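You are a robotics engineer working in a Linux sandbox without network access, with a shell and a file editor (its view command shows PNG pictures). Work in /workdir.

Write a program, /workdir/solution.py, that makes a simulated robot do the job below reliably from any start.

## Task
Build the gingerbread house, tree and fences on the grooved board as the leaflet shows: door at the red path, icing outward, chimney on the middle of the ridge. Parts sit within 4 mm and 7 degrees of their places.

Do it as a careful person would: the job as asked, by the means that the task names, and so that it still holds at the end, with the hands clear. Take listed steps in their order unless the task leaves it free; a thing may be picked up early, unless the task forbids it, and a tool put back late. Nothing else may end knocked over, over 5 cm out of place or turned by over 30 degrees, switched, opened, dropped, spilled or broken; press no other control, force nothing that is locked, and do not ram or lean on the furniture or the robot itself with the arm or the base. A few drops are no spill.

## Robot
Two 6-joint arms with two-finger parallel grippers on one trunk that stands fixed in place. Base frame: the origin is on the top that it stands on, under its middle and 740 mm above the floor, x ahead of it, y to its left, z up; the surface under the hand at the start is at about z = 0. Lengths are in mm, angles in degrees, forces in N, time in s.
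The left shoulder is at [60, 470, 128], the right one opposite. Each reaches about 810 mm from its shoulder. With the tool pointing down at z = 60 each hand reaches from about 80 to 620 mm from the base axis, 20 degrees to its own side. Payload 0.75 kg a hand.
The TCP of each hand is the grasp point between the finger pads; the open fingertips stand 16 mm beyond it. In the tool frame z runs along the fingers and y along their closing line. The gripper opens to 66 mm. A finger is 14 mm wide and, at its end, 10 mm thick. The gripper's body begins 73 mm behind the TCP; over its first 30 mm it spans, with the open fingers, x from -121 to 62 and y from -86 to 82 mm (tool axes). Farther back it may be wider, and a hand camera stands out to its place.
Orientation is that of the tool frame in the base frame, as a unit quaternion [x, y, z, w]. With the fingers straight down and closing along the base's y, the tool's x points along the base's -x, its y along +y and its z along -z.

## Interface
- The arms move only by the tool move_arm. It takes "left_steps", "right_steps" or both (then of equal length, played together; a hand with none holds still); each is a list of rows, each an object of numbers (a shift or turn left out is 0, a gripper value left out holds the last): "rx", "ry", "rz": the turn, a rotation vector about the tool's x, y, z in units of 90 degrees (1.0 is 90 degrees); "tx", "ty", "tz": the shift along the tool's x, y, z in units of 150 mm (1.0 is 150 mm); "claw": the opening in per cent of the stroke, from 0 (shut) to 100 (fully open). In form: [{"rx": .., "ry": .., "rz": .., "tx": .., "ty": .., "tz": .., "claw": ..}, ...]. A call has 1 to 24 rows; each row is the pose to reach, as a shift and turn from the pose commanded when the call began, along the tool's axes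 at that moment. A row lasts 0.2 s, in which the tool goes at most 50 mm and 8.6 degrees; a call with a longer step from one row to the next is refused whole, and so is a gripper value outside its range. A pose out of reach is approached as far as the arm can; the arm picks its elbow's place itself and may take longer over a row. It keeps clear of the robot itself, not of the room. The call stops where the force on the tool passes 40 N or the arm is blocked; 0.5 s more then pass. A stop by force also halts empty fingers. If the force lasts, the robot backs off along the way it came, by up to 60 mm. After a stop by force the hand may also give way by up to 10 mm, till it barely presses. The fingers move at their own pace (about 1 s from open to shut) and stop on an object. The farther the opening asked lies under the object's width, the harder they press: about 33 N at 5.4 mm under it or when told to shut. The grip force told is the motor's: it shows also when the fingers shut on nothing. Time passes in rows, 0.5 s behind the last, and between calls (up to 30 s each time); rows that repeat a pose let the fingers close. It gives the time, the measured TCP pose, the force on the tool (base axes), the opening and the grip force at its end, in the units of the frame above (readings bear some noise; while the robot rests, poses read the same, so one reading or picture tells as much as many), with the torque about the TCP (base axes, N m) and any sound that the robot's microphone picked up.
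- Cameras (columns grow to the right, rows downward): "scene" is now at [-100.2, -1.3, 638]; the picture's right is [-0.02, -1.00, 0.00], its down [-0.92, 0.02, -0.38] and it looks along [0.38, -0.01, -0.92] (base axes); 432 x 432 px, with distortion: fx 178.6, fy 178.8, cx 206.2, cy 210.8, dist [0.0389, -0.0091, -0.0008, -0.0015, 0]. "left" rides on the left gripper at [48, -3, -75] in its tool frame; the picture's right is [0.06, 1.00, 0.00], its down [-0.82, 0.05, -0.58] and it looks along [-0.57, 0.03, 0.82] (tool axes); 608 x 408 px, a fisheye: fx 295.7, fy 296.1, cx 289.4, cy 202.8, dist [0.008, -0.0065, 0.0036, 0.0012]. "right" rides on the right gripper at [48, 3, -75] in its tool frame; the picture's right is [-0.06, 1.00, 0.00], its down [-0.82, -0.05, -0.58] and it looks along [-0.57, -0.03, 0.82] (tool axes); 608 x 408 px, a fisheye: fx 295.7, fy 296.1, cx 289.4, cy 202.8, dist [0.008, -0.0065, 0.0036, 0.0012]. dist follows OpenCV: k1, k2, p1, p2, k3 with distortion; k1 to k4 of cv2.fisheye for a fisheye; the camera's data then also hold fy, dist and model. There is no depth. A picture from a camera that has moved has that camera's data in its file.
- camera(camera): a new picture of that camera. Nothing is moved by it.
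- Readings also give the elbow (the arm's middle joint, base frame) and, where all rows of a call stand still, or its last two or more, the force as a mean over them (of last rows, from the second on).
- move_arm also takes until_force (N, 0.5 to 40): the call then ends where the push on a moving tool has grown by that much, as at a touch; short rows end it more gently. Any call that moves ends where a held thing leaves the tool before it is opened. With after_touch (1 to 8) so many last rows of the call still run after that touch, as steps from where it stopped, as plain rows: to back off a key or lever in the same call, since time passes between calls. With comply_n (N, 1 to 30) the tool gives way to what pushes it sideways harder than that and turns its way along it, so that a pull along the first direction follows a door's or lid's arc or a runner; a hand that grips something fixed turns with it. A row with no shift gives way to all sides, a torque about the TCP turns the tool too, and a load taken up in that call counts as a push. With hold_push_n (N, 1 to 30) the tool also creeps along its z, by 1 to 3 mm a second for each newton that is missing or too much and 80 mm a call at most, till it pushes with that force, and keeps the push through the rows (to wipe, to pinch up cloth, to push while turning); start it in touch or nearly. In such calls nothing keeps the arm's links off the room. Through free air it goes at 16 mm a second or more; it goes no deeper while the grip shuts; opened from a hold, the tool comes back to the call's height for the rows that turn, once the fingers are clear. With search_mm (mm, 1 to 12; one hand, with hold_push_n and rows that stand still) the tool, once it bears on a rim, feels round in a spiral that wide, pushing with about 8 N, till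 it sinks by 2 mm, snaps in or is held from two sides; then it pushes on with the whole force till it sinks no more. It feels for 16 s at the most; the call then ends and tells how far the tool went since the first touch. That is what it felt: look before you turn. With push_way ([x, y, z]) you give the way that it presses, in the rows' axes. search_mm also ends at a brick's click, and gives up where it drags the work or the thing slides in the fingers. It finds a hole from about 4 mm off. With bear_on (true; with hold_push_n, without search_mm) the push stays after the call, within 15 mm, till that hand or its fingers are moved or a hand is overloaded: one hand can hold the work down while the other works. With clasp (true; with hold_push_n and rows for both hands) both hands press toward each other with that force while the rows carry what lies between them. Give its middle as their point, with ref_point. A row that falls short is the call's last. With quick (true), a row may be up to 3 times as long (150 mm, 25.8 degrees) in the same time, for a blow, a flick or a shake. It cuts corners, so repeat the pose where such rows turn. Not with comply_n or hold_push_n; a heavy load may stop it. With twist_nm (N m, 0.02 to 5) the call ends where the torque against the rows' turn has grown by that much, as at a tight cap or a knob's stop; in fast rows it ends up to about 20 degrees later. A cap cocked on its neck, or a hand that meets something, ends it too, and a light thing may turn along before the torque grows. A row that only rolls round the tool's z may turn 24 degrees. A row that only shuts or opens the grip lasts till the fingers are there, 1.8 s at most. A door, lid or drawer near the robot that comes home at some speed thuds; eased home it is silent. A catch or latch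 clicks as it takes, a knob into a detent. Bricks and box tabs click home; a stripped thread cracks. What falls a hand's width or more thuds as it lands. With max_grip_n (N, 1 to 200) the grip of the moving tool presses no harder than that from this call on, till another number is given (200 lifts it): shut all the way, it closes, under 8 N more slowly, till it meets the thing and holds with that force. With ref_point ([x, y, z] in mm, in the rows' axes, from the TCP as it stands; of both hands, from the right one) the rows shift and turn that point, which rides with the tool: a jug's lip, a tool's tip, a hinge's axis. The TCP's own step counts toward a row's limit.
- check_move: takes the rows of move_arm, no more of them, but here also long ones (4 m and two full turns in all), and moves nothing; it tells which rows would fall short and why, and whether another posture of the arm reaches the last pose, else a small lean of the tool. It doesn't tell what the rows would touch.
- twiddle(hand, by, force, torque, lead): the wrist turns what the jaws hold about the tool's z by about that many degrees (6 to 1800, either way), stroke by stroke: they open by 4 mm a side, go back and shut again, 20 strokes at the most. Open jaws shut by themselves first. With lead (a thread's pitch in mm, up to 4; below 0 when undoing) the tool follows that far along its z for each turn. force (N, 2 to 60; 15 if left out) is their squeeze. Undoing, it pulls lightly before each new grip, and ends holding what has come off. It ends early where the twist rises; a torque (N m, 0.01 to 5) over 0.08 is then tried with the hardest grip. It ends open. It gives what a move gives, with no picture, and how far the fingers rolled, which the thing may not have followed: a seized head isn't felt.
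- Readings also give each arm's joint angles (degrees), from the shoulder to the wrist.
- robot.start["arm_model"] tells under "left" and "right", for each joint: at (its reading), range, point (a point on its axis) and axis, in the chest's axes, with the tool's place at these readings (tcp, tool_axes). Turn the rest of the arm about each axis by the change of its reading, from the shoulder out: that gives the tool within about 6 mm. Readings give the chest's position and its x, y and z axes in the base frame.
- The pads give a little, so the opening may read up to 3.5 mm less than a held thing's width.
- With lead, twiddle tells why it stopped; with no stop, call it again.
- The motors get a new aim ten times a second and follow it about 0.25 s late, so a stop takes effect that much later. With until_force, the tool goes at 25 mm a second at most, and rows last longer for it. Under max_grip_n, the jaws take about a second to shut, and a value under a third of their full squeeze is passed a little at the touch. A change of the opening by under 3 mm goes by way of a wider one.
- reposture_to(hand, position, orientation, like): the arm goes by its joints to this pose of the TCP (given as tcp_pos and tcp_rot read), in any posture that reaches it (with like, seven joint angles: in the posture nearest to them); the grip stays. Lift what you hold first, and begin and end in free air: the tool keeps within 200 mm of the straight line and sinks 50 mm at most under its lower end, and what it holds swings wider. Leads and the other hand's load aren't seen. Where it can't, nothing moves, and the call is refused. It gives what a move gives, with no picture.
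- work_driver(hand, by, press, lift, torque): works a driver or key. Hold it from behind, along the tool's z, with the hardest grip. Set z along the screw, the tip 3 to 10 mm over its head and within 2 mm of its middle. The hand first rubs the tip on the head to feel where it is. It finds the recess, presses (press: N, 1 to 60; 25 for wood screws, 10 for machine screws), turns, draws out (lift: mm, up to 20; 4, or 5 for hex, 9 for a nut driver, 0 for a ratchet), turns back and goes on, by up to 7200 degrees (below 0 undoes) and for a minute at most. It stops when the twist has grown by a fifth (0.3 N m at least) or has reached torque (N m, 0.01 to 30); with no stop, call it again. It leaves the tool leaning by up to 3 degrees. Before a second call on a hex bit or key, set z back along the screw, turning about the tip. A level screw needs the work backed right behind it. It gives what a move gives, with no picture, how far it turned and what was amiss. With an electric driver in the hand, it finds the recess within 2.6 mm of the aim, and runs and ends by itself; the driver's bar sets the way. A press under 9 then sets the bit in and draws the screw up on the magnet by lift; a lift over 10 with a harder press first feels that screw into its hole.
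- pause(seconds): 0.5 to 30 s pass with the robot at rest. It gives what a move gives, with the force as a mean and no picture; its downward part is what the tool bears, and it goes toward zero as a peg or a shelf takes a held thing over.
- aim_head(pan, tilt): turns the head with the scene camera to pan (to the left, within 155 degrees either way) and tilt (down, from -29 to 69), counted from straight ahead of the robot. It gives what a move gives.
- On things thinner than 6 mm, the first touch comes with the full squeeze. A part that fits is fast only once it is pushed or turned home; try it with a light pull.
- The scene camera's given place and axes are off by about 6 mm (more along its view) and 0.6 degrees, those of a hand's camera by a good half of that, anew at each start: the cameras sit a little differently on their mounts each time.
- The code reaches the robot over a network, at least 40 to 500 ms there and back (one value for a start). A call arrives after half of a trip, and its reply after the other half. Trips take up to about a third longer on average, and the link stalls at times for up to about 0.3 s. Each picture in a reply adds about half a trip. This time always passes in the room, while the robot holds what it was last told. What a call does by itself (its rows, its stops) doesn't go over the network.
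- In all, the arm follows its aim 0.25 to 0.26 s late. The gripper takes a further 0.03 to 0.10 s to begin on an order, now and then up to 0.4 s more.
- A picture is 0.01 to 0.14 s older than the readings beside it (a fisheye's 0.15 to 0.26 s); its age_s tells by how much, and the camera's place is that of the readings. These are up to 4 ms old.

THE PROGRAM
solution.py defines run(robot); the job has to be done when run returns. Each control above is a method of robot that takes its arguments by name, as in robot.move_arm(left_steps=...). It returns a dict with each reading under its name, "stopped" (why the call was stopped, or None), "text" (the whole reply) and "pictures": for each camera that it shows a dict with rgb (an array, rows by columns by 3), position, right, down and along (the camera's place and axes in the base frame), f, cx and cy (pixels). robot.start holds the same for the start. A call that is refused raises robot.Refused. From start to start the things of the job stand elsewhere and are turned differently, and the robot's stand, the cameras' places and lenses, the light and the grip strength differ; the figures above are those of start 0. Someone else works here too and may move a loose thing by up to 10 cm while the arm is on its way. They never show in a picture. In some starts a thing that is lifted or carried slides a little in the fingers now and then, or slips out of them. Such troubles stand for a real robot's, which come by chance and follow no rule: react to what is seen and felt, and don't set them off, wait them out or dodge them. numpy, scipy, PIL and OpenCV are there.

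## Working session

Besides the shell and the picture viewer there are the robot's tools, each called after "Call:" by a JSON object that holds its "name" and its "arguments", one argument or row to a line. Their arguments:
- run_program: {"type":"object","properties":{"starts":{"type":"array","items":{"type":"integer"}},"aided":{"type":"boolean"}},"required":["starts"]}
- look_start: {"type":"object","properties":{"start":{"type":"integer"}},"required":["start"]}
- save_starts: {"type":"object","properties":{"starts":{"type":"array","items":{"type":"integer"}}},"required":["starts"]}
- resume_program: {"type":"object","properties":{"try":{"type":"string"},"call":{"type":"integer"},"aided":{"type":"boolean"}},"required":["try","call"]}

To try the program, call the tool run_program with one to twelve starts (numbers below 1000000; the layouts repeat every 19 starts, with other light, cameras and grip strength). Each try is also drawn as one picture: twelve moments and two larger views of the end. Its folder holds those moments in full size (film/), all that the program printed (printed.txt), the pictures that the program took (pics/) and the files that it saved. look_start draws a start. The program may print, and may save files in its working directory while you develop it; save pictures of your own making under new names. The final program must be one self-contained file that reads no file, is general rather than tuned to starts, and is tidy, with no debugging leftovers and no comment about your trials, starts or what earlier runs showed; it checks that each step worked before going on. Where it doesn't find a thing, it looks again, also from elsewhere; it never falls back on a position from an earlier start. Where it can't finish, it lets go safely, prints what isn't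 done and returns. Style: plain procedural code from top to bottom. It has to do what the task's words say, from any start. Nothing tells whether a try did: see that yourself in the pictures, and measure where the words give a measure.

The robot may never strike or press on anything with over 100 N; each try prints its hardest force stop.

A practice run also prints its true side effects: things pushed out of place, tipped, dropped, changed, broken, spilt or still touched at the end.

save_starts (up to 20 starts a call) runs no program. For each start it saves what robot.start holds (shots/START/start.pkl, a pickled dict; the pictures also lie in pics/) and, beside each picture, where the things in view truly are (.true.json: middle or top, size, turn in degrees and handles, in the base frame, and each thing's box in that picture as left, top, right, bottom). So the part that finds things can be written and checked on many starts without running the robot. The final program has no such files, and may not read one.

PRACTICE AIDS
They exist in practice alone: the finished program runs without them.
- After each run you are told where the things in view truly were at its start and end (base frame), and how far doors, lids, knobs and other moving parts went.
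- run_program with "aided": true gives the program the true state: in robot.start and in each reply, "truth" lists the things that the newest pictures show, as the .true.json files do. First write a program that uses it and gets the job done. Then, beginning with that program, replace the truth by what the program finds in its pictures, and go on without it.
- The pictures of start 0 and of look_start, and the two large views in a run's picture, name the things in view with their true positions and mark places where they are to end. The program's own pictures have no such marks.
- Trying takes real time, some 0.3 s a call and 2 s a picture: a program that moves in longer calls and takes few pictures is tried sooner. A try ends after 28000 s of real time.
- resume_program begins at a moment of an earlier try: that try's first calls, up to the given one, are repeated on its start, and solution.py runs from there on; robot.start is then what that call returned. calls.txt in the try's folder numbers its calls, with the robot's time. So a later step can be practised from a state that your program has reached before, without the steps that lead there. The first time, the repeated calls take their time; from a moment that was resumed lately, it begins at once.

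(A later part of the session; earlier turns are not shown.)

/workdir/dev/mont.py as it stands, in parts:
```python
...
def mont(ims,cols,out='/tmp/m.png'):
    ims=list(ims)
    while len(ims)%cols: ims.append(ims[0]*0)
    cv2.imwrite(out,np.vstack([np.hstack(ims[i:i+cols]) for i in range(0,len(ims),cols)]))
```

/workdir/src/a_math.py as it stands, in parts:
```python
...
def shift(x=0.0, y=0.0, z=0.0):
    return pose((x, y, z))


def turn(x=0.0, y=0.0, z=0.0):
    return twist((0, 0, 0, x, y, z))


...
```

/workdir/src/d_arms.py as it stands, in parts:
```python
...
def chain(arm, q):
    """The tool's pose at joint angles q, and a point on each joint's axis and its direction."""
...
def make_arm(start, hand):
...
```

View /workdir/start0/pics/000_scene.png

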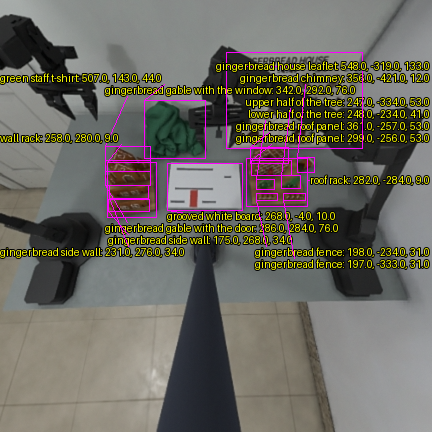

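```bash
cd /workdir && ls shots/0 shots/0/pics runs/005_start0 && cat shots/0/pics/*scene*.true.json | head -c 5000; cat dev/mont.py dev/shape.py dev/geo.py
```

```text
runs/005_start0:
calls.txt
film
film.png
log.pkl
moves.pkl
pics
printed.txt
solution.py

shots/0:
pics
start.pkl

shots/0/pics:
000_left.json
000_left.png
000_left.true.json
000_right.json
000_right.png
000_right.true.json
000_scene.json
000_scene.png
000_scene.true.json
{"time_s": 0.0, "things": [{"name": "grooved white board", "centre": [268.0, -4.0, 10.0], "size": [280.0, 200.0, 20.0], "yaw": -92.0, "tilt": 0, "foot_top_z": [0.0, 20.0], "box": [167, 163, 242, 210]}, {"name": "gingerbread gable with the door", "centre": [286.0, 284.0, 76.0], "size": [144.0, 7.0, 139.0], "yaw": -82.0, "tilt": 0, "foot_top_z": [6.0, 145.0], "box": [105, 160, 150, 185]}, {"name": "gingerbread gable with the window", "centre": [342.0, 292.0, 76.0], "size": [144.0, 7.0, 139.0], "yaw": -82.0, "tilt": 0, "foot_top_z": [6.0, 145.0], "box": [105, 146, 150, 171]}, {"name": "gingerbread side wall", "centre": [175.0, 268.0, 34.0], "size": [125.0, 7.0, 56.0], "yaw": -82.0, "tilt": 0, "foot_top_z": [6.0, 62.0], "box": [108, 199, 149, 211]}, {"name": "gingerbread roof panel", "centre": [299.0, -256.0, 53.0], "size": [124.0, 93.0, 25.0], "yaw": -90.0, "tilt": 90, "foot_top_z": [6.0, 99.0], "box": [251, 160, 291, 175]}, {"name": "gingerbread fence", "centre": [198.0, -234.0, 31.0], "size": [68.0, 7.0, 49.0], "yaw": -90.0, "tilt": 0, "foot_top_z": [6.0, 55.0], "box": [256, 193, 277, 200]}, {"name": "gingerbread side wall", "centre": [231.0, 276.0, 34.0], "size": [125.0, 7.0, 56.0], "yaw": -82.0, "tilt": 0, "foot_top_z": [6.0, 62.0], "box": [109, 185, 148, 198]}, {"name": "gingerbread roof panel", "centre": [361.0, -257.0, 53.0], "size":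 [124.0, 93.0, 25.0], "yaw": -90.0, "tilt": 90, "foot_top_z": [6.0, 99.0], "box": [250, 147, 288, 163]}, {"name": "gingerbread fence", "centre": [197.0, -333.0, 31.0], "size": [68.0, 7.0, 49.0], "yaw": -90.0, "tilt": 0, "foot_top_z": [6.0, 55.0], "box": [283, 193, 305, 200]}, {"name": "lower half of the tree", "centre": [248.0, -234.0, 41.0], "size": [64.0, 7.0, 70.0], "yaw": -90.0, "tilt": 0, "foot_top_z": [6.0, 76.0], "box": [256, 179, 274, 189]}, {"name": "upper half of the tree", "centre": [247.0, -334.0, 53.0], "size": [64.0, 7.0, 86.0], "yaw": -90.0, "tilt": 0, "foot_top_z": [10.0, 96.0], "box": [281, 175, 300, 188]}, {"name": "gingerbread chimney", "centre": [356.0, -421.0, 12.0], "size": [39.0, 24.0, 53.0], "yaw": -152.0, "tilt": 89, "foot_top_z": [-1.0, 24.0], "box": [297, 157, 314, 172]}, {"name": "wall rack", "centre": [258.0, 280.0, 9.0], "size": [170.0, 210.0, 18.0], "yaw": -82.0, "tilt": 0, "foot_top_z": [0.0, 18.0], "box": [107, 162, 156, 217]}, {"name": "green staff t-shirt", "centre": [507.0, 143.0, 44.0], "corners": [[416.0, 214.0, 3.0], [442.0, -5.0, 7.0], [591.0, 42.0, 2.0], [570.0, 218.0, 61.0]], "top_z": 144.0, "box": [144, 100, 205, 158]}, {"name": "roof rack", "centre": [282.0, -284.0, 9.0], "size": [200.0, 210.0, 18.0], "yaw": -90.0, "tilt": 0, "foot_top_z": [0.0, 18.0], "box": [246, 158, 307, 206]}, {"name": "gingerbread house leaflet", "centre": [548.0, -319.0, 133.0], "size": [420.0, 193.0, 265.0], "yaw": -91.0, "tilt": 0, "foot_top_z": [0.0, 265.0], "box": [226, 52, 362, 148]}]}import cv2,numpy as np,sys
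def mont(ims,cols,out='/tmp/m.png'):
    ims=list(ims)
    while len(ims)%cols: ims.append(ims[0]*0)
    cv2.imwrite(out,np.vstack([np.hstack(ims[i:i+cols]) for i in range(0,len(ims),cols)]))
exec(open('/workdir/dev/lib.py').read())
from scipy.optimize import least_squares
def shapefit(make,x0,sig,views,colour,thick=7,n=4,fixed=()):
    # views: list of (view, camera, T0, sigma, holeindex); make(x,k)->(half outline, hole)
    x=np.array(x0,float); Ts=[v[2] for v in views]
    for it in range(n):
        data=[]
        for i,(v,C,T0,sg,k) in enumerate(views):
            half,hole=make(x,k); sh=model([prism(mirrored(half),-thick/2,thick/2,colour,UPRIGHT,hole)],1.5)
            N={'p':node(T0,sg,shape=sh),'cam':node(C)}; N['p']['T']=Ts[i]
            fit(N,{'cam':v},['p'],(16,12,8,4,3,2) if it==0 else (3,2)); Ts[i]=N['p']['T']
            se=visible_edges(v,C,sh,Ts[i],[(sh,Ts[i])]); of=find_edges(v,se,4 if it<2 else 2); ok=np.isfinite(of)
            P=se['P'][ok]; pr=sh['prisms'][0]; a,b=pr['a'],pr['b']; e=b-a
            s=np.clip(((P[:,None,[0,2]]-a)*e).sum(2)/(e*e).sum(1),0,1); d=np.linalg.norm(a+e*s[...,None]-P[:,None,[0,2]],axis=2); j=d.argmin(1)
            data.append((j,s[np.arange(len(j)),j],P[:,1],se['uv'][ok]+se['normal'][ok]*of[ok,None],se['normal'][ok]))
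        def res(z):
            out=[(z[:len(x)]-x0)/sig*.3,np.full(400,z[len(x)]+.1)]
            for i,(v,C,T0,sg,k) in enumerate(views):
                half,hole=make(z[:len(x)],k); pr=prism(mirrored(half),0,1,colour,UPRIGHT,hole); j,s,y,tg,nn=data[i]
                Q=pr['a'][j]+(pr['b'][j]-pr['a'][j])*s[:,None]; T=Ts[i]@twist(z[len(x)+1+6*i:][:6])
                out+= [((project(v['pic'],apply(inv(C)@T,np.c_[Q[:,0],y,Q[:,1]]))-tg)*nn).sum(1)+z[len(x)],untwist(inv(T0)@T)/sg*.3]
            return np.concatenate(out)
        r=least_squares(res,np.r_[x,0,np.zeros(6*len(views))],loss='cauchy',f_scale=.3); x=r.x[:len(x)]
        Ts=[T@twist(r.x[len(x)+1+6*i:][:6]) for i,T in enumerate(Ts)]
    print(x,'bias %.2f'%r.x[len(x)],'mad %.2f'%np.median(abs(r.fun))); return x,Ts
import numpy as np, cv2, pickle
from scipy.spatial.transform import Rotation as Rot
from scipy.optimize import least_squares
from scipy.ndimage import map_coordinates
def T_(R=np.eye(3),p=(0,0,0)):
    T=np.eye(4); T[:3,:3]=R; T[:3,3]=p; return T
def rz(a): return Rot.from_euler('z',a,degrees=True).as_matrix()
def ry(a): return Rot.from_euler('y',a,degrees=True).as_matrix()
def rx(a): return Rot.from_euler('x',a,degrees=True).as_matrix()
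def inv(T): return T_(T[:3,:3].T,-T[:3,:3].T@T[:3,3])
def ap(T,P): return np.asarray(P,float)@T[:3,:3].T+T[:3,3]
def ex(v): return T_(Rot.from_rotvec(v[3:6],degrees=True).as_matrix(),v[:3])
def lg(T): return np.r_[T[:3,3],Rot.from_matrix(T[:3,:3]).as_rotvec(degrees=True)]
def camT(p):
    R=np.c_[p['right'],p['down'],p['along']]; u,_,v=np.linalg.svd(R); return T_(u@v,p['position'])
def proj(p,X):
    X=np.atleast_2d(X)
    r=np.hypot(X[:,0],X[:,1])+1e-12; th=np.arctan2(r,X[:,2]); k=p['dist']; t2=th*th
    d=th*(1+t2*(k[0]+t2*(k[1]+t2*(k[2]+t2*k[3]))))
    return np.c_[p['f']*d*X[:,0]/r+p['cx'],p['fy']*d*X[:,1]/r+p['cy']]
def rays(p,uv):
    uv=np.atleast_2d(uv).astype(float)
    x=(uv[:,0]-p['cx'])/p['f']; y=(uv[:,1]-p['cy'])/p['fy']; d=np.hypot(x,y)+1e-12; th=d.copy(); k=p['dist']
    for _ in range(6):
        t2=th*th; th=d/(1+t2*(k[0]+t2*(k[1]+t2*(k[2]+t2*k[3]))))
    return np.c_[np.sin(th)*x/d,np.sin(th)*y/d,np.cos(th)]
def rectify(p,Tco,x0,x1,y0,y1,s,z=0,plane='xy'):
    xs=np.arange(x0,x1,1/s); ys=np.arange(y1,y0,-1/s)
    X,Y=np.meshgrid(xs,ys); Z=np.full(X.size,z)
    P=np.c_[X.ravel(),Y.ravel(),Z] if plane=='xy' else np.c_[X.ravel(),Z,Y.ravel()]
    uv=proj(p,ap(Tco,P)).astype('f4')
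    return cv2.remap(np.ascontiguousarray(p['rgb'][:,:,::-1]),uv[:,0].reshape(X.shape),uv[:,1].reshape(X.shape),cv2.INTER_CUBIC)
def grid(im,x0,x1,y0,y1,s,st=10,col=(255,255,0)):
    im=im.copy(); ov=im.copy()
    for x in np.arange(np.ceil(x0/st)*st,x1,st):
        u=int(round((x-x0)*s)); cv2.line(ov,(u,0),(u,im.shape[0]),col,1); cv2.putText(im,'%d'%x,(u+1,12),0,0.38,(255,0,0),1); cv2.putText(ov,'%d'%x,(u+1,12),0,0.38,(255,0,0),1)
    for y in np.arange(np.ceil(y0/st)*st,y1,st):
        v=int(round((y1-y)*s)); cv2.line(ov,(0,v),(im.shape[1],v),col,1); cv2.putText(im,'%d'%y,(0,v-1),0,0.38,(255,0,0),1); cv2.putText(ov,'%d'%y,(0,v-1),0,0.38,(255,0,0),1)
    return cv2.addWeighted(im,.65,ov,.35,0)
def pnp(p,P,uv,T0):
    f=lambda v:(proj(p,ap(T0@ex(v),P))-uv).ravel()
    r=least_squares(f,np.zeros(6)); return T0@ex(r.x),r.fun
```

```bash
cd /workdir && cat > /tmp/a.py <<'E'
exec(open('/workdir/dev/lib.py').read())
L=pickle.load(open('runs/003_start0/log.pkl','rb'))
for i,l in enumerate(L): print(i,l[0],l[1])
ims=[np.ascontiguousarray(l[2]['pictures'][l[1]]['rgb'][::-1,::-1,::-1]) for l in L if l[1]!='scene']
mont(ims[:9],3)
E
python3 /tmp/a.py
```

```text
0 leaf right
1 leaf right
2 leaf right
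3 leaf right
4 leaf right
5 leaf right
6 leaf right
7 rack right
8 rack right
9 rack right
10 rack right
11 rack right
12 rack right
13 rack right
14 rack left
15 rack left
16 rack left
17 rack left
18 rack left
```

View /tmp/m.png

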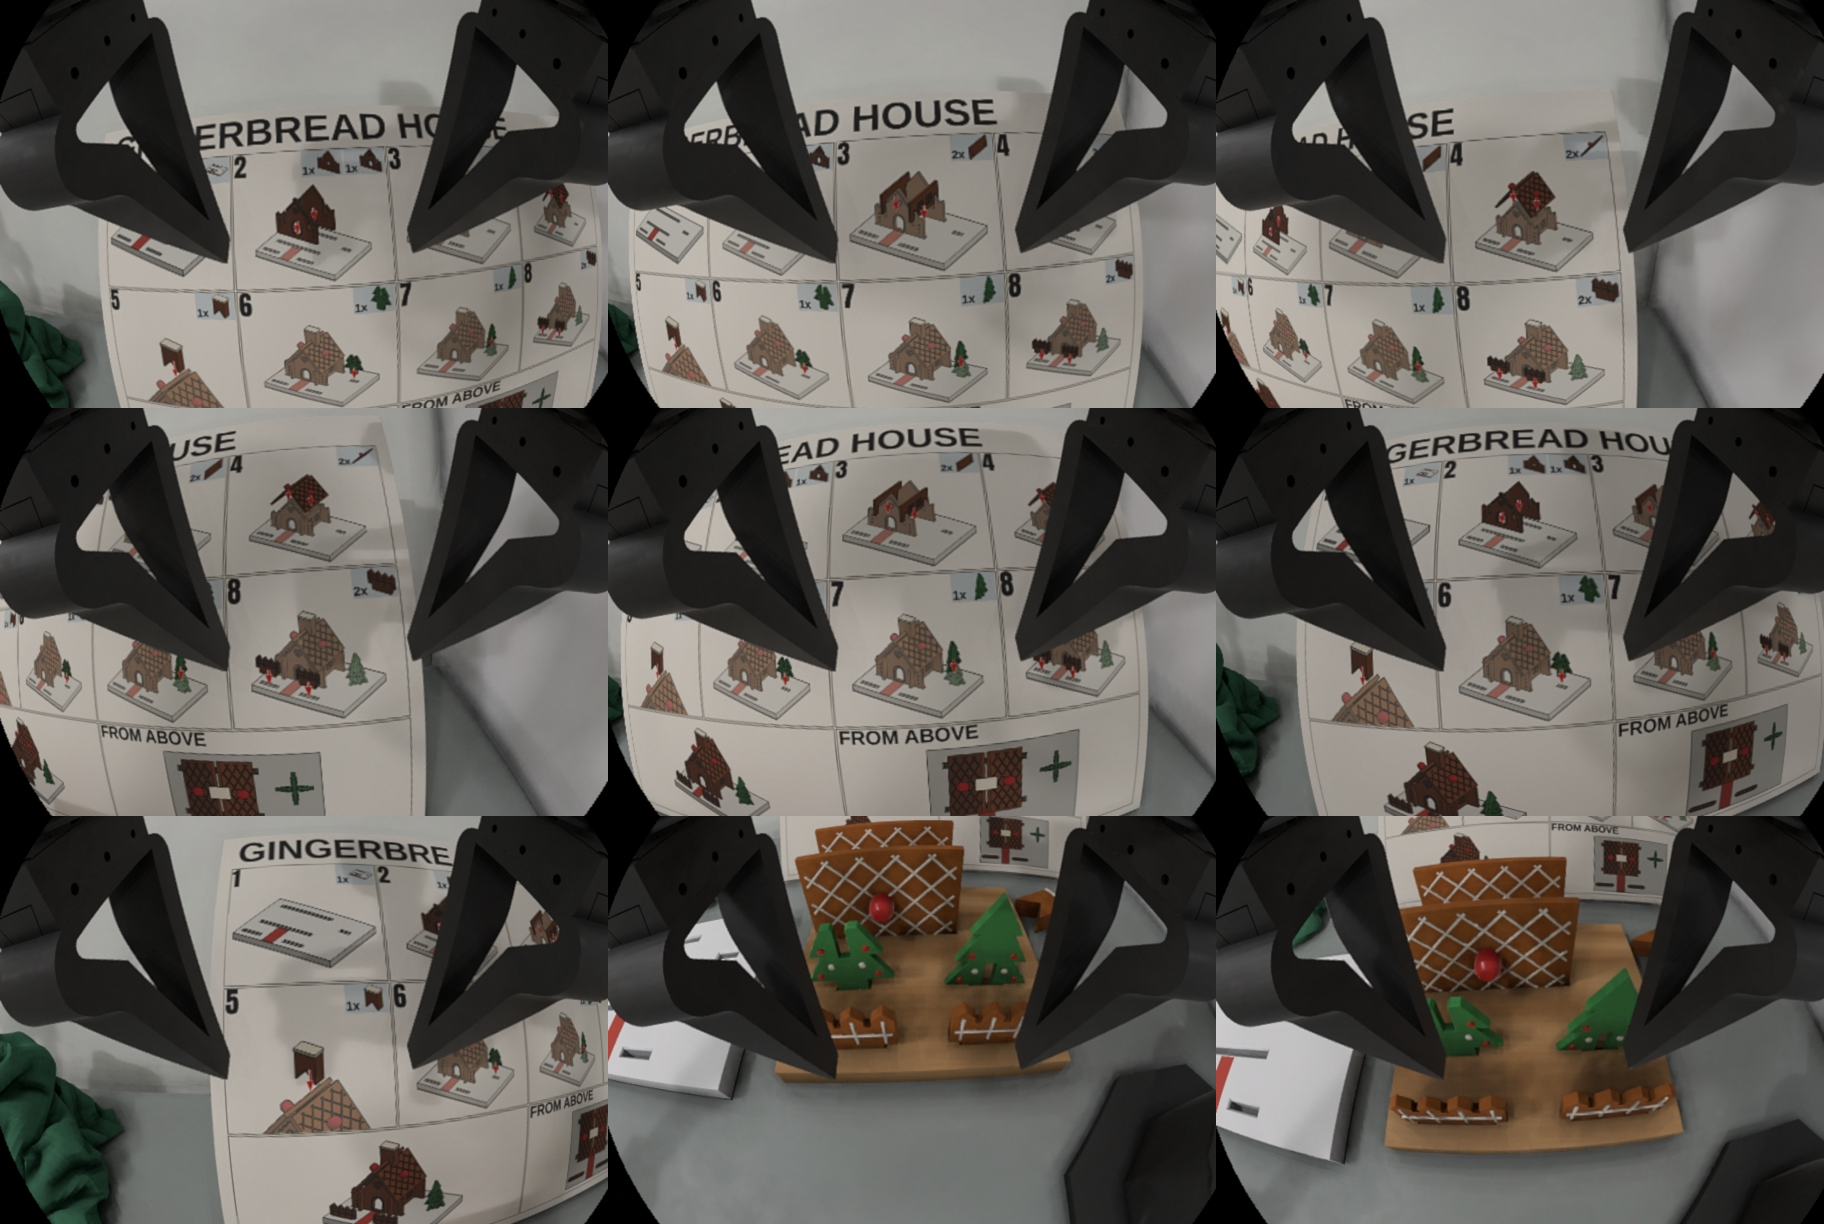

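```bash
cd /workdir && cat > /tmp/a.py <<'E'
exec(open('/workdir/dev/lib.py').read())
for s in (0,7):
  st=pickle.load(open(f'shots/{s}/start.pkl','rb'))
  print([k for k in st])
  print(st['chest position'],st['chest axes'])
  for h in HANDS:
    a=make_arm(st,h)
    T,P,X=chain(a,np.zeros(6))
    print(h,a['q0'],a['limits'].tolist()); print(np.c_[P,X*100]); print(T)
for s in range(19):
  st=pickle.load(open(f'shots/{s}/start.pkl','rb'))
  print(s,st['left_tcp_pos'],st['left_tcp_rot'],st['right_tcp_pos'],st['right_tcp_rot'],st['chest position'],st['pictures']['scene']['position'],st['head pan, tilt'])
M=pickle.load(open('runs/005_start0/moves.pkl','rb'))
print(M[5][3]['text'])
E
python3 /tmp/a.py
```

```text
['stopped', 'text', 't', 'left_tcp_pos', 'left_tcp_rot', 'left_ft_force', 'left_torque', 'left_gripper_width', 'left_grip_force', 'left_joint angles', 'left_elbow', 'right_tcp_pos', 'right_tcp_rot', 'right_ft_force', 'right_torque', 'right_gripper_width', 'right_grip_force', 'right_joint angles', 'right_elbow', 'chest position', 'chest axes', 'head pan, tilt', 'pictures', 'arm_model']
[0.0, 0.0, 128.0] [[1.0, 0.0004, 0.0], [-0.0004, 1.0, 0.0], [0.0, 0.0, 1.0]]
left [16.37  0.77 91.5  -0.1  88.51 16.21] [[-175.0, 175.0], [-104.0, 70.0], [2.0, 178.0], [-175.0, 175.0], [-105.0, 126.0], [-175.0, 175.0]]
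[[  59.81  470.02   80.      0.      0.   -100.  ]
 [  59.81  470.02  128.     -0.03  100.      0.  ]
 [ 119.36  470.07  428.03   -0.03  100.     -0.  ]
 [ 119.43  470.02  628.11   -0.02    0.   -100.  ]
 [ 119.38  470.07  728.02   -0.03  100.      0.  ]
 [ 119.34  470.    832.83   -0.02   -0.   -100.  ]]
[[  1.     0.    -0.   119.34]
 [ -0.     1.    -0.   470.07]
 [  0.     0.     1.   927.84]
 [  0.     0.     0.     1.  ]]
right [ 62.23  27.69  53.23   0.06 100.09  61.96] [[-175.0, 175.0], [-104.0, 70.0], [2.0, 178.0], [-175.0, 175.0], [-105.0, 126.0], [-175.0, 175.0]]
[[  60.19 -469.98   80.      0.      0.    100.  ]
 [  60.19 -469.98  128.     -0.05  100.      0.  ]
 [ 119.71 -469.94  428.02   -0.05  100.      0.  ]
 [ 119.68 -469.92  628.06    0.      0.    100.  ]
 [ 119.65 -469.95  728.     -0.05  100.     -0.  ]
 [ 119.55 -469.97  832.81   -0.     -0.01  100.  ]]
[[   1.     -0.     -0.    119.48]
 [   0.      1.     -0.   -470.04]
 [   0.      0.      1.    927.83]
 [   0.      0.      0.      1.  ]]
['stopped', 'text', 't', 'left_tcp_pos', 'left_tcp_rot', 'left_ft_force', 'left_torque', 'left_gripper_width', 'left_grip_force', 'left_joint angles', 'left_elbow', 'right_tcp_pos', 'right_tcp_rot', 'right_ft_force', 'right_torque', 'right_gripper_width', 'right_grip_force', 'right_joint angles', 'right_elbow', 'chest position', 'chest axes', 'head pan, tilt', 'pictures', 'arm_model']
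[-0.0, 0.1, 127.9] [[1.0, 0.0, 0.0], [0.0, 1.0, 0.0], [0.0, 0.0, 1.0]]
left [50.36  7.98 75.26  0.01 97.67 50.11] [[-175.0, 175.0], [-104.0, 70.0], [2.0, 178.0], [-175.0, 175.0], [-105.0, 126.0], [-175.0, 175.0]]
[[  60.    470.1    79.9     0.      0.   -100.  ]
 [  60.    470.1   127.9    -0.01  100.      0.  ]
 [ 119.56  470.09  427.97   -0.01  100.      0.  ]
 [ 119.59  470.1   627.93   -0.      0.   -100.  ]
 [ 119.57  470.11  727.99   -0.    100.     -0.  ]
 [ 119.61  470.12  832.8    -0.     -0.   -100.  ]]
[[  1.     0.    -0.   119.53]
 [ -0.     1.    -0.   470.07]
 [  0.     0.     1.   927.71]
 [  0.     0.     0.     1.  ]]
right [ 61.16  21.94  55.84   0.08 103.11  60.99] [[-175.0, 175.0], [-104.0, 70.0], [2.0, 178.0], [-175.0, 175.0], [-105.0, 126.0], [-175.0, 175.0]]
[[  60.   -469.9    79.9     0.      0.    100.  ]
 [  60.   -469.9   127.9     0.01  100.      0.  ]
 [ 119.57 -469.87  427.89    0.01  100.     -0.  ]
 [ 119.51 -469.88  627.88    0.01   -0.    100.  ]
 [ 119.57 -469.93  727.89    0.    100.      0.  ]
 [ 119.52 -469.92  832.6     0.01   -0.01  100.  ]]
[[   1.     -0.     -0.    119.5 ]
 [   0.      1.     -0.   -469.99]
 [   0.      0.      1.    927.61]
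 [   0.      0.      0.      1.  ]]
0 [406.0, 368.6, 215.5] [0.001, 1.0, 0.003, -0.006] [285.8, -40.9, 213.4] [-0.003, 1.0, -0.008, -0.004] [0.0, 0.0, 128.0] [-100.2   -1.3  638. ] [-1.2, 67.5]
1 [352.6, 223.4, 245.1] [0.001, 1.0, 0.004, -0.005] [335.8, -107.7, 215.1] [-0.004, 1.0, -0.005, -0.004] [-0.0, -0.0, 127.9] [-91.6  -8.6 645.9] [-7.1, 60.5]
2 [329.1, 257.8, 280.9] [0.001, 1.0, 0.004, -0.005] [341.7, -87.1, 214.9] [-0.003, 1.0, -0.005, -0.005] [0.0, -0.2, 127.9] [-87.8  -2.9 648.6] [-2.3, 58.0]
3 [363.9, 204.1, 215.0] [0.002, 1.0, 0.005, -0.005] [324.1, -138.1, 214.5] [-0.002, 1.0, -0.006, -0.006] [-0.3, 0.0, 128.0] [-85.1  -6.  652.5] [-4.6, 55.3]
4 [394.2, 341.9, 267.6] [0.001, 1.0, 0.003, -0.006] [286.1, -37.0, 237.2] [-0.003, 1.0, -0.007, -0.004] [0.1, -0.0, 128.0] [-102.    -3.1  636.7] [-3.0, 68.8]
5 [378.4, 175.0, 214.6] [0.003, 1.0, 0.005, -0.005] [328.2, -130.1, 214.4] [-0.003, 1.0, -0.006, -0.005] [-0.1, -0.1, 128.0] [-100.5   -8.1  638.3] [-7.7, 67.3]
6 [360.7, 209.0, 216.4] [0.002, 1.0, 0.004, -0.006] [319.4, -150.8, 267.5] [-0.003, 1.0, -0.006, -0.005] [-0.1, -0.1, 128.0] [-86.8  -5.5 650.5] [-4.2, 56.8]
7 [312.4, 165.4, 252.6] [0.002, 1.0, 0.006, -0.004] [280.5, -69.2, 247.7] [-0.001, 1.0, -0.006, -0.004] [-0.0, 0.1, 127.9] [-87.6  -3.9 649.5] [-3.1, 57.6]
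8 [343.8, 237.2, 239.3] [0.001, 1.0, 0.005, -0.006] [288.3, -14.0, 214.3] [-0.002, 1.0, -0.008, -0.004] [-0.0, 0.1, 128.1] [-96.2  -3.6 641.3] [-3.3, 64.4]
9 [338.3, 244.6, 258.3] [0.001, 1.0, 0.005, -0.007] [347.1, -62.8, 214.4] [-0.003, 1.0, -0.007, -0.005] [0.2, 0.0, 128.2] [-101.1   -0.7  637.3] [-0.6, 68.1]
10 [315.9, 273.9, 274.8] [0.001, 1.0, 0.005, -0.006] [351.8, -32.1, 214.2] [-0.002, 1.0, -0.007, -0.005] [-0.1, -0.0, 128.0] [-89.6  -0.3 647.3] [-0.3, 59.3]
11 [321.2, 268.0, 271.5] [0.001, 1.0, 0.005, -0.006] [284.4, -49.8, 214.6] [-0.002, 1.0, -0.007, -0.004] [-0.1, -0.0, 128.0] [-102.    -0.7  636.8] [-0.6, 68.8]
12 [324.6, 136.9, 215.7] [0.002, 1.0, 0.006, -0.005] [322.3, -143.6, 215.8] [-0.004, 1.0, -0.004, -0.004] [0.0, 0.1, 127.9] [-95.   -8.8 642.8] [-7.6, 63.1]
13 [302.2, 182.8, 244.0] [0.001, 1.0, 0.004, -0.004] [345.0, -73.4, 214.9] [-0.002, 1.0, -0.007, -0.005] [0.0, 0.1, 128.1] [-91.1  -3.9 645.9] [-3.3, 60.5]
14 [320.2, 147.1, 216.3] [0.003, 1.0, 0.005, -0.004] [336.1, -107.6, 215.0] [-0.003, 1.0, -0.006, -0.004] [-0.0, 0.0, 128.1] [-86.5  -1.5 650.6] [-1.1, 56.7]
15 [307.6, 173.8, 243.5] [0.002, 1.0, 0.005, -0.004] [343.7, -82.3, 249.2] [-0.002, 1.0, -0.007, -0.005] [-0.1, 0.0, 128.0] [-90.6  -2.3 646.4] [-1.9, 60.1]
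16 [360.7, 210.1, 216.0] [0.002, 1.0, 0.005, -0.005] [319.6, -148.1, 215.8] [-0.004, 1.0, -0.006, -0.004] [-0.1, 0.2, 128.1] [-80.9  -6.9 657.7] [-5.0, 51.4]
17 [309.5, 281.8, 307.8] [0.0, 1.0, 0.004, -0.004] [347.0, -57.9, 212.6] [-0.003, 1.0, -0.007, -0.007] [-0.1, -0.1, 128.0] [-94.8  -4.6 642.5] [-4.0, 63.4]
18 [373.7, 184.3, 215.6] [0.002, 1.0, 0.005, -0.007] [329.8, -123.3, 215.7] [-0.003, 1.0, -0.005, -0.005] [-0.0, -0.0, 127.9] [-89.8 -10.8 648. ] [-8.7, 58.8]
t: 12.7
left_tcp_pos: [286.9, 283.2, 139.5]
left_tcp_rot: [0.656, 0.755, 0.003, 0.005]
left_ft_force: [0.0, -0.3, 3.2]
left_mean force: [-0.15, -0.69, 2.57]
left_torque: [0.09, 0.22, 0.05]
left_gripper_width: 26.1
left_grip_force: 0.0
left_joint angles: [39.7, -9.9, 0.0, 118.2, -0.4, 71.1, -42.2]
left_elbow: [64.7, 465.9, 433.4]
right_tcp_pos: [249.6, -249.3, 279.1]
right_tcp_rot: [0.001, 1.0, 0.003, -0.001]
right_ft_force: [2.1, 3.0, 0.4]
right_mean force: [2.01, 2.66, 0.7]
right_torque: [0.03, -0.04, -0.04]
right_gripper_width: 66.1
right_grip_force: 0.0
right_joint angles: [49.2, -12.4, 0.0, 93.8, 0.3, 98.5, 49.2]
right_elbow: [55.6, -475.5, 435.1]
left joints allow a turn about the tool's z of: [130.0, -210.0]
chest position: [0.0, 0.0, 128.0]
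chest axes: [[1.0, 0.0, 0.0], [0.0, 1.0, 0.0], [0.0, 0.0, 1.0]]
head pan, tilt: [-1.2, 67.5]
```

```bash
cd /workdir && cat > /tmp/b.py <<'E'
exec(open('/workdir/dev/lib.py').read())
ims=[cv2.resize(cv2.imread(f'shots/{s}/pics/000_scene.png')[20:290,50:400],None,fx=1.3,fy=1.3,interpolation=cv2.INTER_CUBIC) for s in range(16)]
mont(ims,4)
E
python3 /tmp/b.py
```

```text
(no output)
```

View /tmp/m.png

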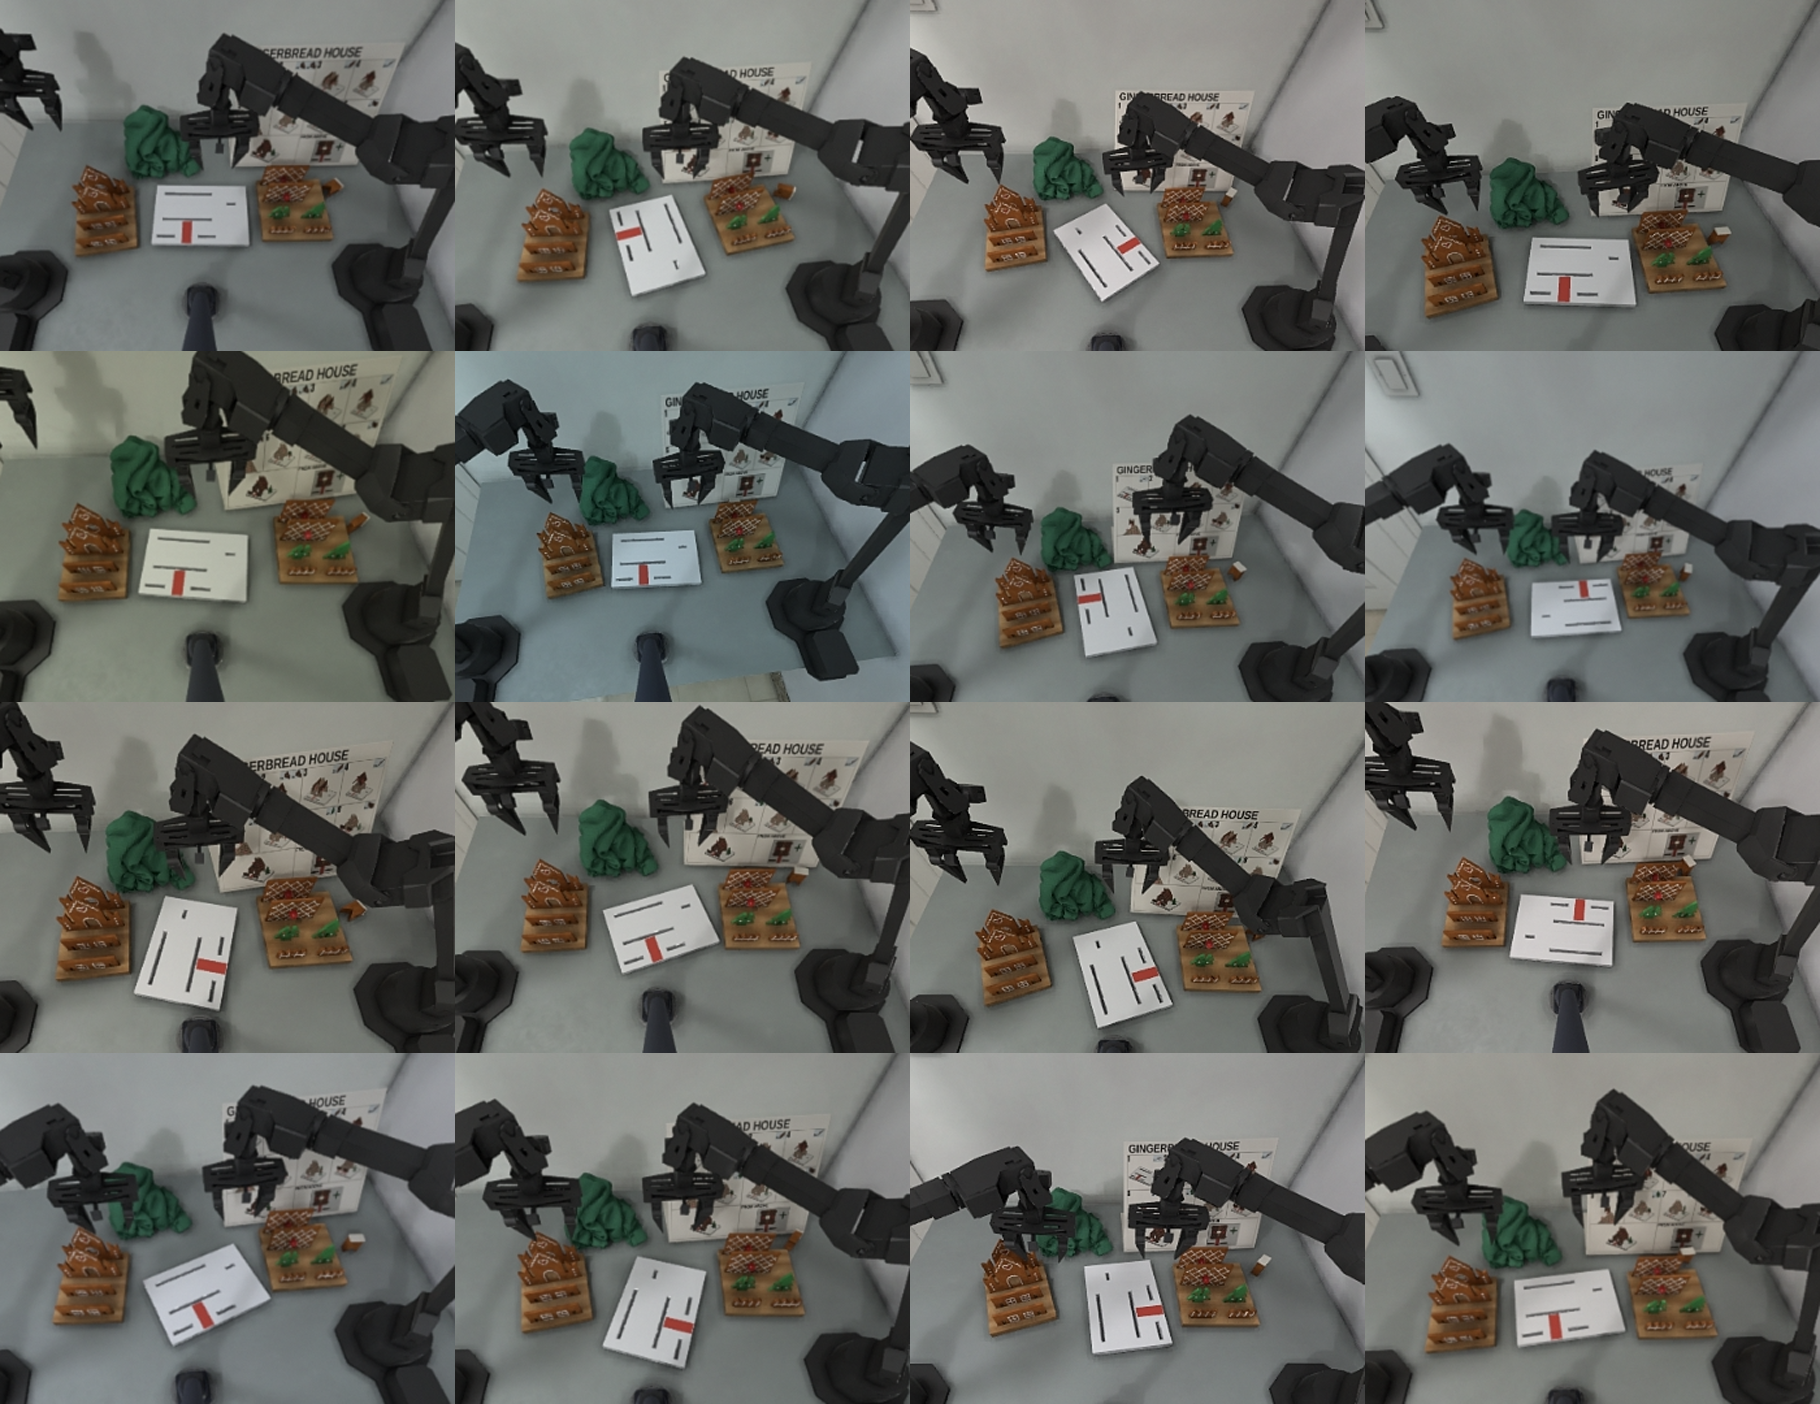

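```bash
cd /workdir
cat > /tmp/a.py <<'E'
exec(open('/workdir/dev/lib.py').read())
def solve(side,T):
    W=T[...,:3,3]-199.8*T[...,:3,2]-np.array([60,470*side,128])
    az=np.arctan2(W[...,1],W[...,0]); r=np.hypot(W[...,0],W[...,1]); d=np.linalg.norm(W,axis=-1)
    L1=np.hypot(59.55,300); off=np.arctan2(59.55,300)
    c=(d*d-L1*L1-300**2)/(2*L1*300); b=np.arccos(np.clip(c,-1,1))
    q2=np.arctan2(r,W[...,2])-np.arctan2(300*np.sin(b),L1+300*np.cos(b))-off; q3=b+off
    F=Rotation.from_euler('ZY',np.c_[az.ravel(),(q2+q3).ravel()]).as_matrix()
    M=F.transpose(0,2,1)@T.reshape(-1,4,4)[:,:3,:3]
    q4=np.arctan2(M[:,1,2],M[:,0,2]); q5=np.arccos(M[:,2,2].clip(-1,1)); q6=np.arctan2(M[:,2,1],-M[:,2,0])
    return np.degrees(np.c_[-side*az.ravel(),q2.ravel(),q3.ravel(),-side*q4,q5,-side*q6]),d.ravel()
DN=turn(y=180)
for s in range(19):
    tr=json.load(open(f'shots/{s}/pics/000_scene.true.json'))['things']
    b=[t for t in tr if 'board' in t['name']][0]
    B=shift(b['centre'][0],b['centre'][1],20)@turn(z=b['yaw'])
    out=f"{s:2d} {b['centre'][:2]} {b['yaw']:5.0f} |"
    for nm,P,gz,side in (('door',shift(-40,-20,-14),125,1),('win',shift(-40,70,-14),125,1),('w1',shift(-82,25,0)@turn(z=90),56,1),('w2',shift(2,25,0)@turn(z=90),56,1),
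       ('w1R',shift(-82,25,0)@turn(z=90),56,-1),('w2R',shift(2,25,0)@turn(z=90),56,-1),('tree',shift(92,35,0)@turn(z=90),76,-1),('f1',shift(-100,-76,-14),42,-1),('f2',shift(20,-76,-14),42,-1),('ch',shift(-40,25,130),35,-1)):
        ds=[]
        for tl in (0,15,30):
            ds.append(min(solve(side,B@P@shift(z=gz+(75 if nm[0]=='w' and nm!='win' else 25))@turn(y=sg*tl)@DN)[1][0] for sg in (1,-1)))
        out+=' %s %3.0f/%3.0f/%3.0f'%(nm,*ds)
    print(out)
E
python3 /tmp/a.py
```

```text
 0 [268.0, -4.0]   -92 | door 525/481/435 win 566/525/483 w1 510/483/457 w2 576/552/529 w1R 636/618/600 w2R 564/544/523 tree 483/459/434 f1 602/551/501 f2 489/440/390 ch 624/579/532
 1 [282.0, -43.0]  -170 | door 596/581/565 win 676/663/650 w1 646/599/550 w2 624/575/524 w1R 563/529/495 w2R 511/474/435 tree 445/403/359 f1 620/587/556 f2 552/527/504 ch 564/531/497
 2 [305.0, -3.0]    32 | door 602/594/587 win 521/512/503 w1 567/518/468 w2 554/505/453 w1R 523/493/463 w2R 586/560/533 tree 654/630/606 f1 428/384/340 f2 532/484/437 ch 580/541/499
 3 [295.0, -67.0]   -97 | door 588/545/501 win 635/596/556 w1 577/547/517 w2 641/614/587 w1R 595/576/558 w2R 525/503/482 tree 446/419/394 f1 559/508/458 f2 447/398/348 ch 585/541/495
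 4 [242.0, 6.0]   -98 | door 508/465/421 win 553/515/476 w1 496/467/437 w2 559/533/507 w1R 635/624/612 w2R 560/547/534 tree 472/456/440 f1 615/563/512 f2 500/448/397 ch 622/575/525
 5 [296.0, -49.0]   -94 | door 573/529/484 win 618/577/536 w1 560/531/503 w2 625/600/575 w1R 610/590/570 w2R 540/517/494 tree 463/435/408 f1 571/520/471 f2 460/411/362 ch 600/556/510
 6 [302.0, -41.0]  -173 | door 605/586/567 win 684/667/650 w1 658/612/565 w2 629/581/532 w1R 572/538/502 w2R 521/483/443 tree 456/413/369 f1 631/599/568 f2 564/539/517 ch 573/541/507
 7 [277.0, -52.0]    91 | door 651/604/556 win 625/576/526 w1 673/658/644 w2 598/581/565 w1R 447/423/398 w2R 512/492/471 tree 574/557/540 f1 458/422/387 f2 547/505/465 ch 509/468/424
 8 [224.0, 16.0]   -14 | door 530/507/484 win 462/436/408 w1 475/432/387 w2 514/474/434 w1R 582/532/480 w2R 582/532/480 tree 594/545/495 f1 462/457/453 f2 463/457/453 ch 606/605/602
 9 [232.0, -8.0]   -71 | door 521/471/420 win 526/478/426 w1 482/478/474 w2 557/554/551 w1R 615/586/556 w2R 554/522/489 tree 492/454/415 f1 555/509/464 f2 455/413/372 ch 609/571/531
10 [235.0, -15.0]    17 | door 582/580/578 win 500/498/496 w1 541/492/440 w2 539/489/437 w1R 514/471/426 w2R 555/515/475 tree 606/569/532 f1 395/369/345 f2 467/431/397 ch 561/535/508
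11 [207.0, 8.0]    84 | door 576/531/484 win 549/501/451 w1 596/581/566 w2 523/506/489 w1R 471/463/454 w2R 545/538/531 tree 617/612/607 f1 451/405/358 f2 558/509/461 ch 536/490/440
12 [253.0, -63.0]   -71 | door 574/524/472 win 579/530/478 w1 535/531/527 w2 612/609/605 w1R 573/541/509 w2R 517/482/445 tree 461/420/378 f1 506/462/418 f2 411/373/334 ch 571/536/499
13 [253.0, -26.0]   -18 | door 572/544/516 win 507/475/443 w1 514/473/431 w2 561/523/485 w1R 555/505/453 w2R 556/506/454 tree 569/520/470 f1 434/429/425 f2 436/429/424 ch 580/578/575
14 [334.0, -37.0]     8 | door 626/612/598 win 547/531/515 w1 574/525/474 w2 597/550/502 w1R 534/491/448 w2R 578/539/499 tree 631/595/560 f1 417/388/361 f2 494/456/420 ch 581/553/524
15 [271.0, -13.0]   -84 | door 534/487/437 win 564/520/474 w1 510/491/471 w2 581/565/548 w1R 628/604/580 w2R 561/534/507 tree 489/457/425 f1 581/532/484 f2 473/427/380 ch 618/577/533
16 [297.0, -57.0]   -64 | door 585/535/483 win 586/536/484 w1 543/542/541 w2 621/620/619 w1R 589/551/512 w2R 544/502/459 tree 502/456/408 f1 507/469/432 f2 428/398/370 ch 591/563/533
17 [207.0, -13.0]   -79 | door 516/467/416 win 530/482/432 w1 482/473/464 w2 557/549/541 w1R 607/584/562 w2R 539/514/488 tree 465/434/404 f1 562/513/464 f2 453/406/358 ch 598/555/511
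18 [248.0, -14.0]  -172 | door 559/544/529 win 639/626/612 w1 609/562/514 w2 587/538/487 w1R 566/527/489 w2R 521/479/436 tree 463/417/370 f1 628/599/572 f2 570/550/531 ch 569/541/511
```

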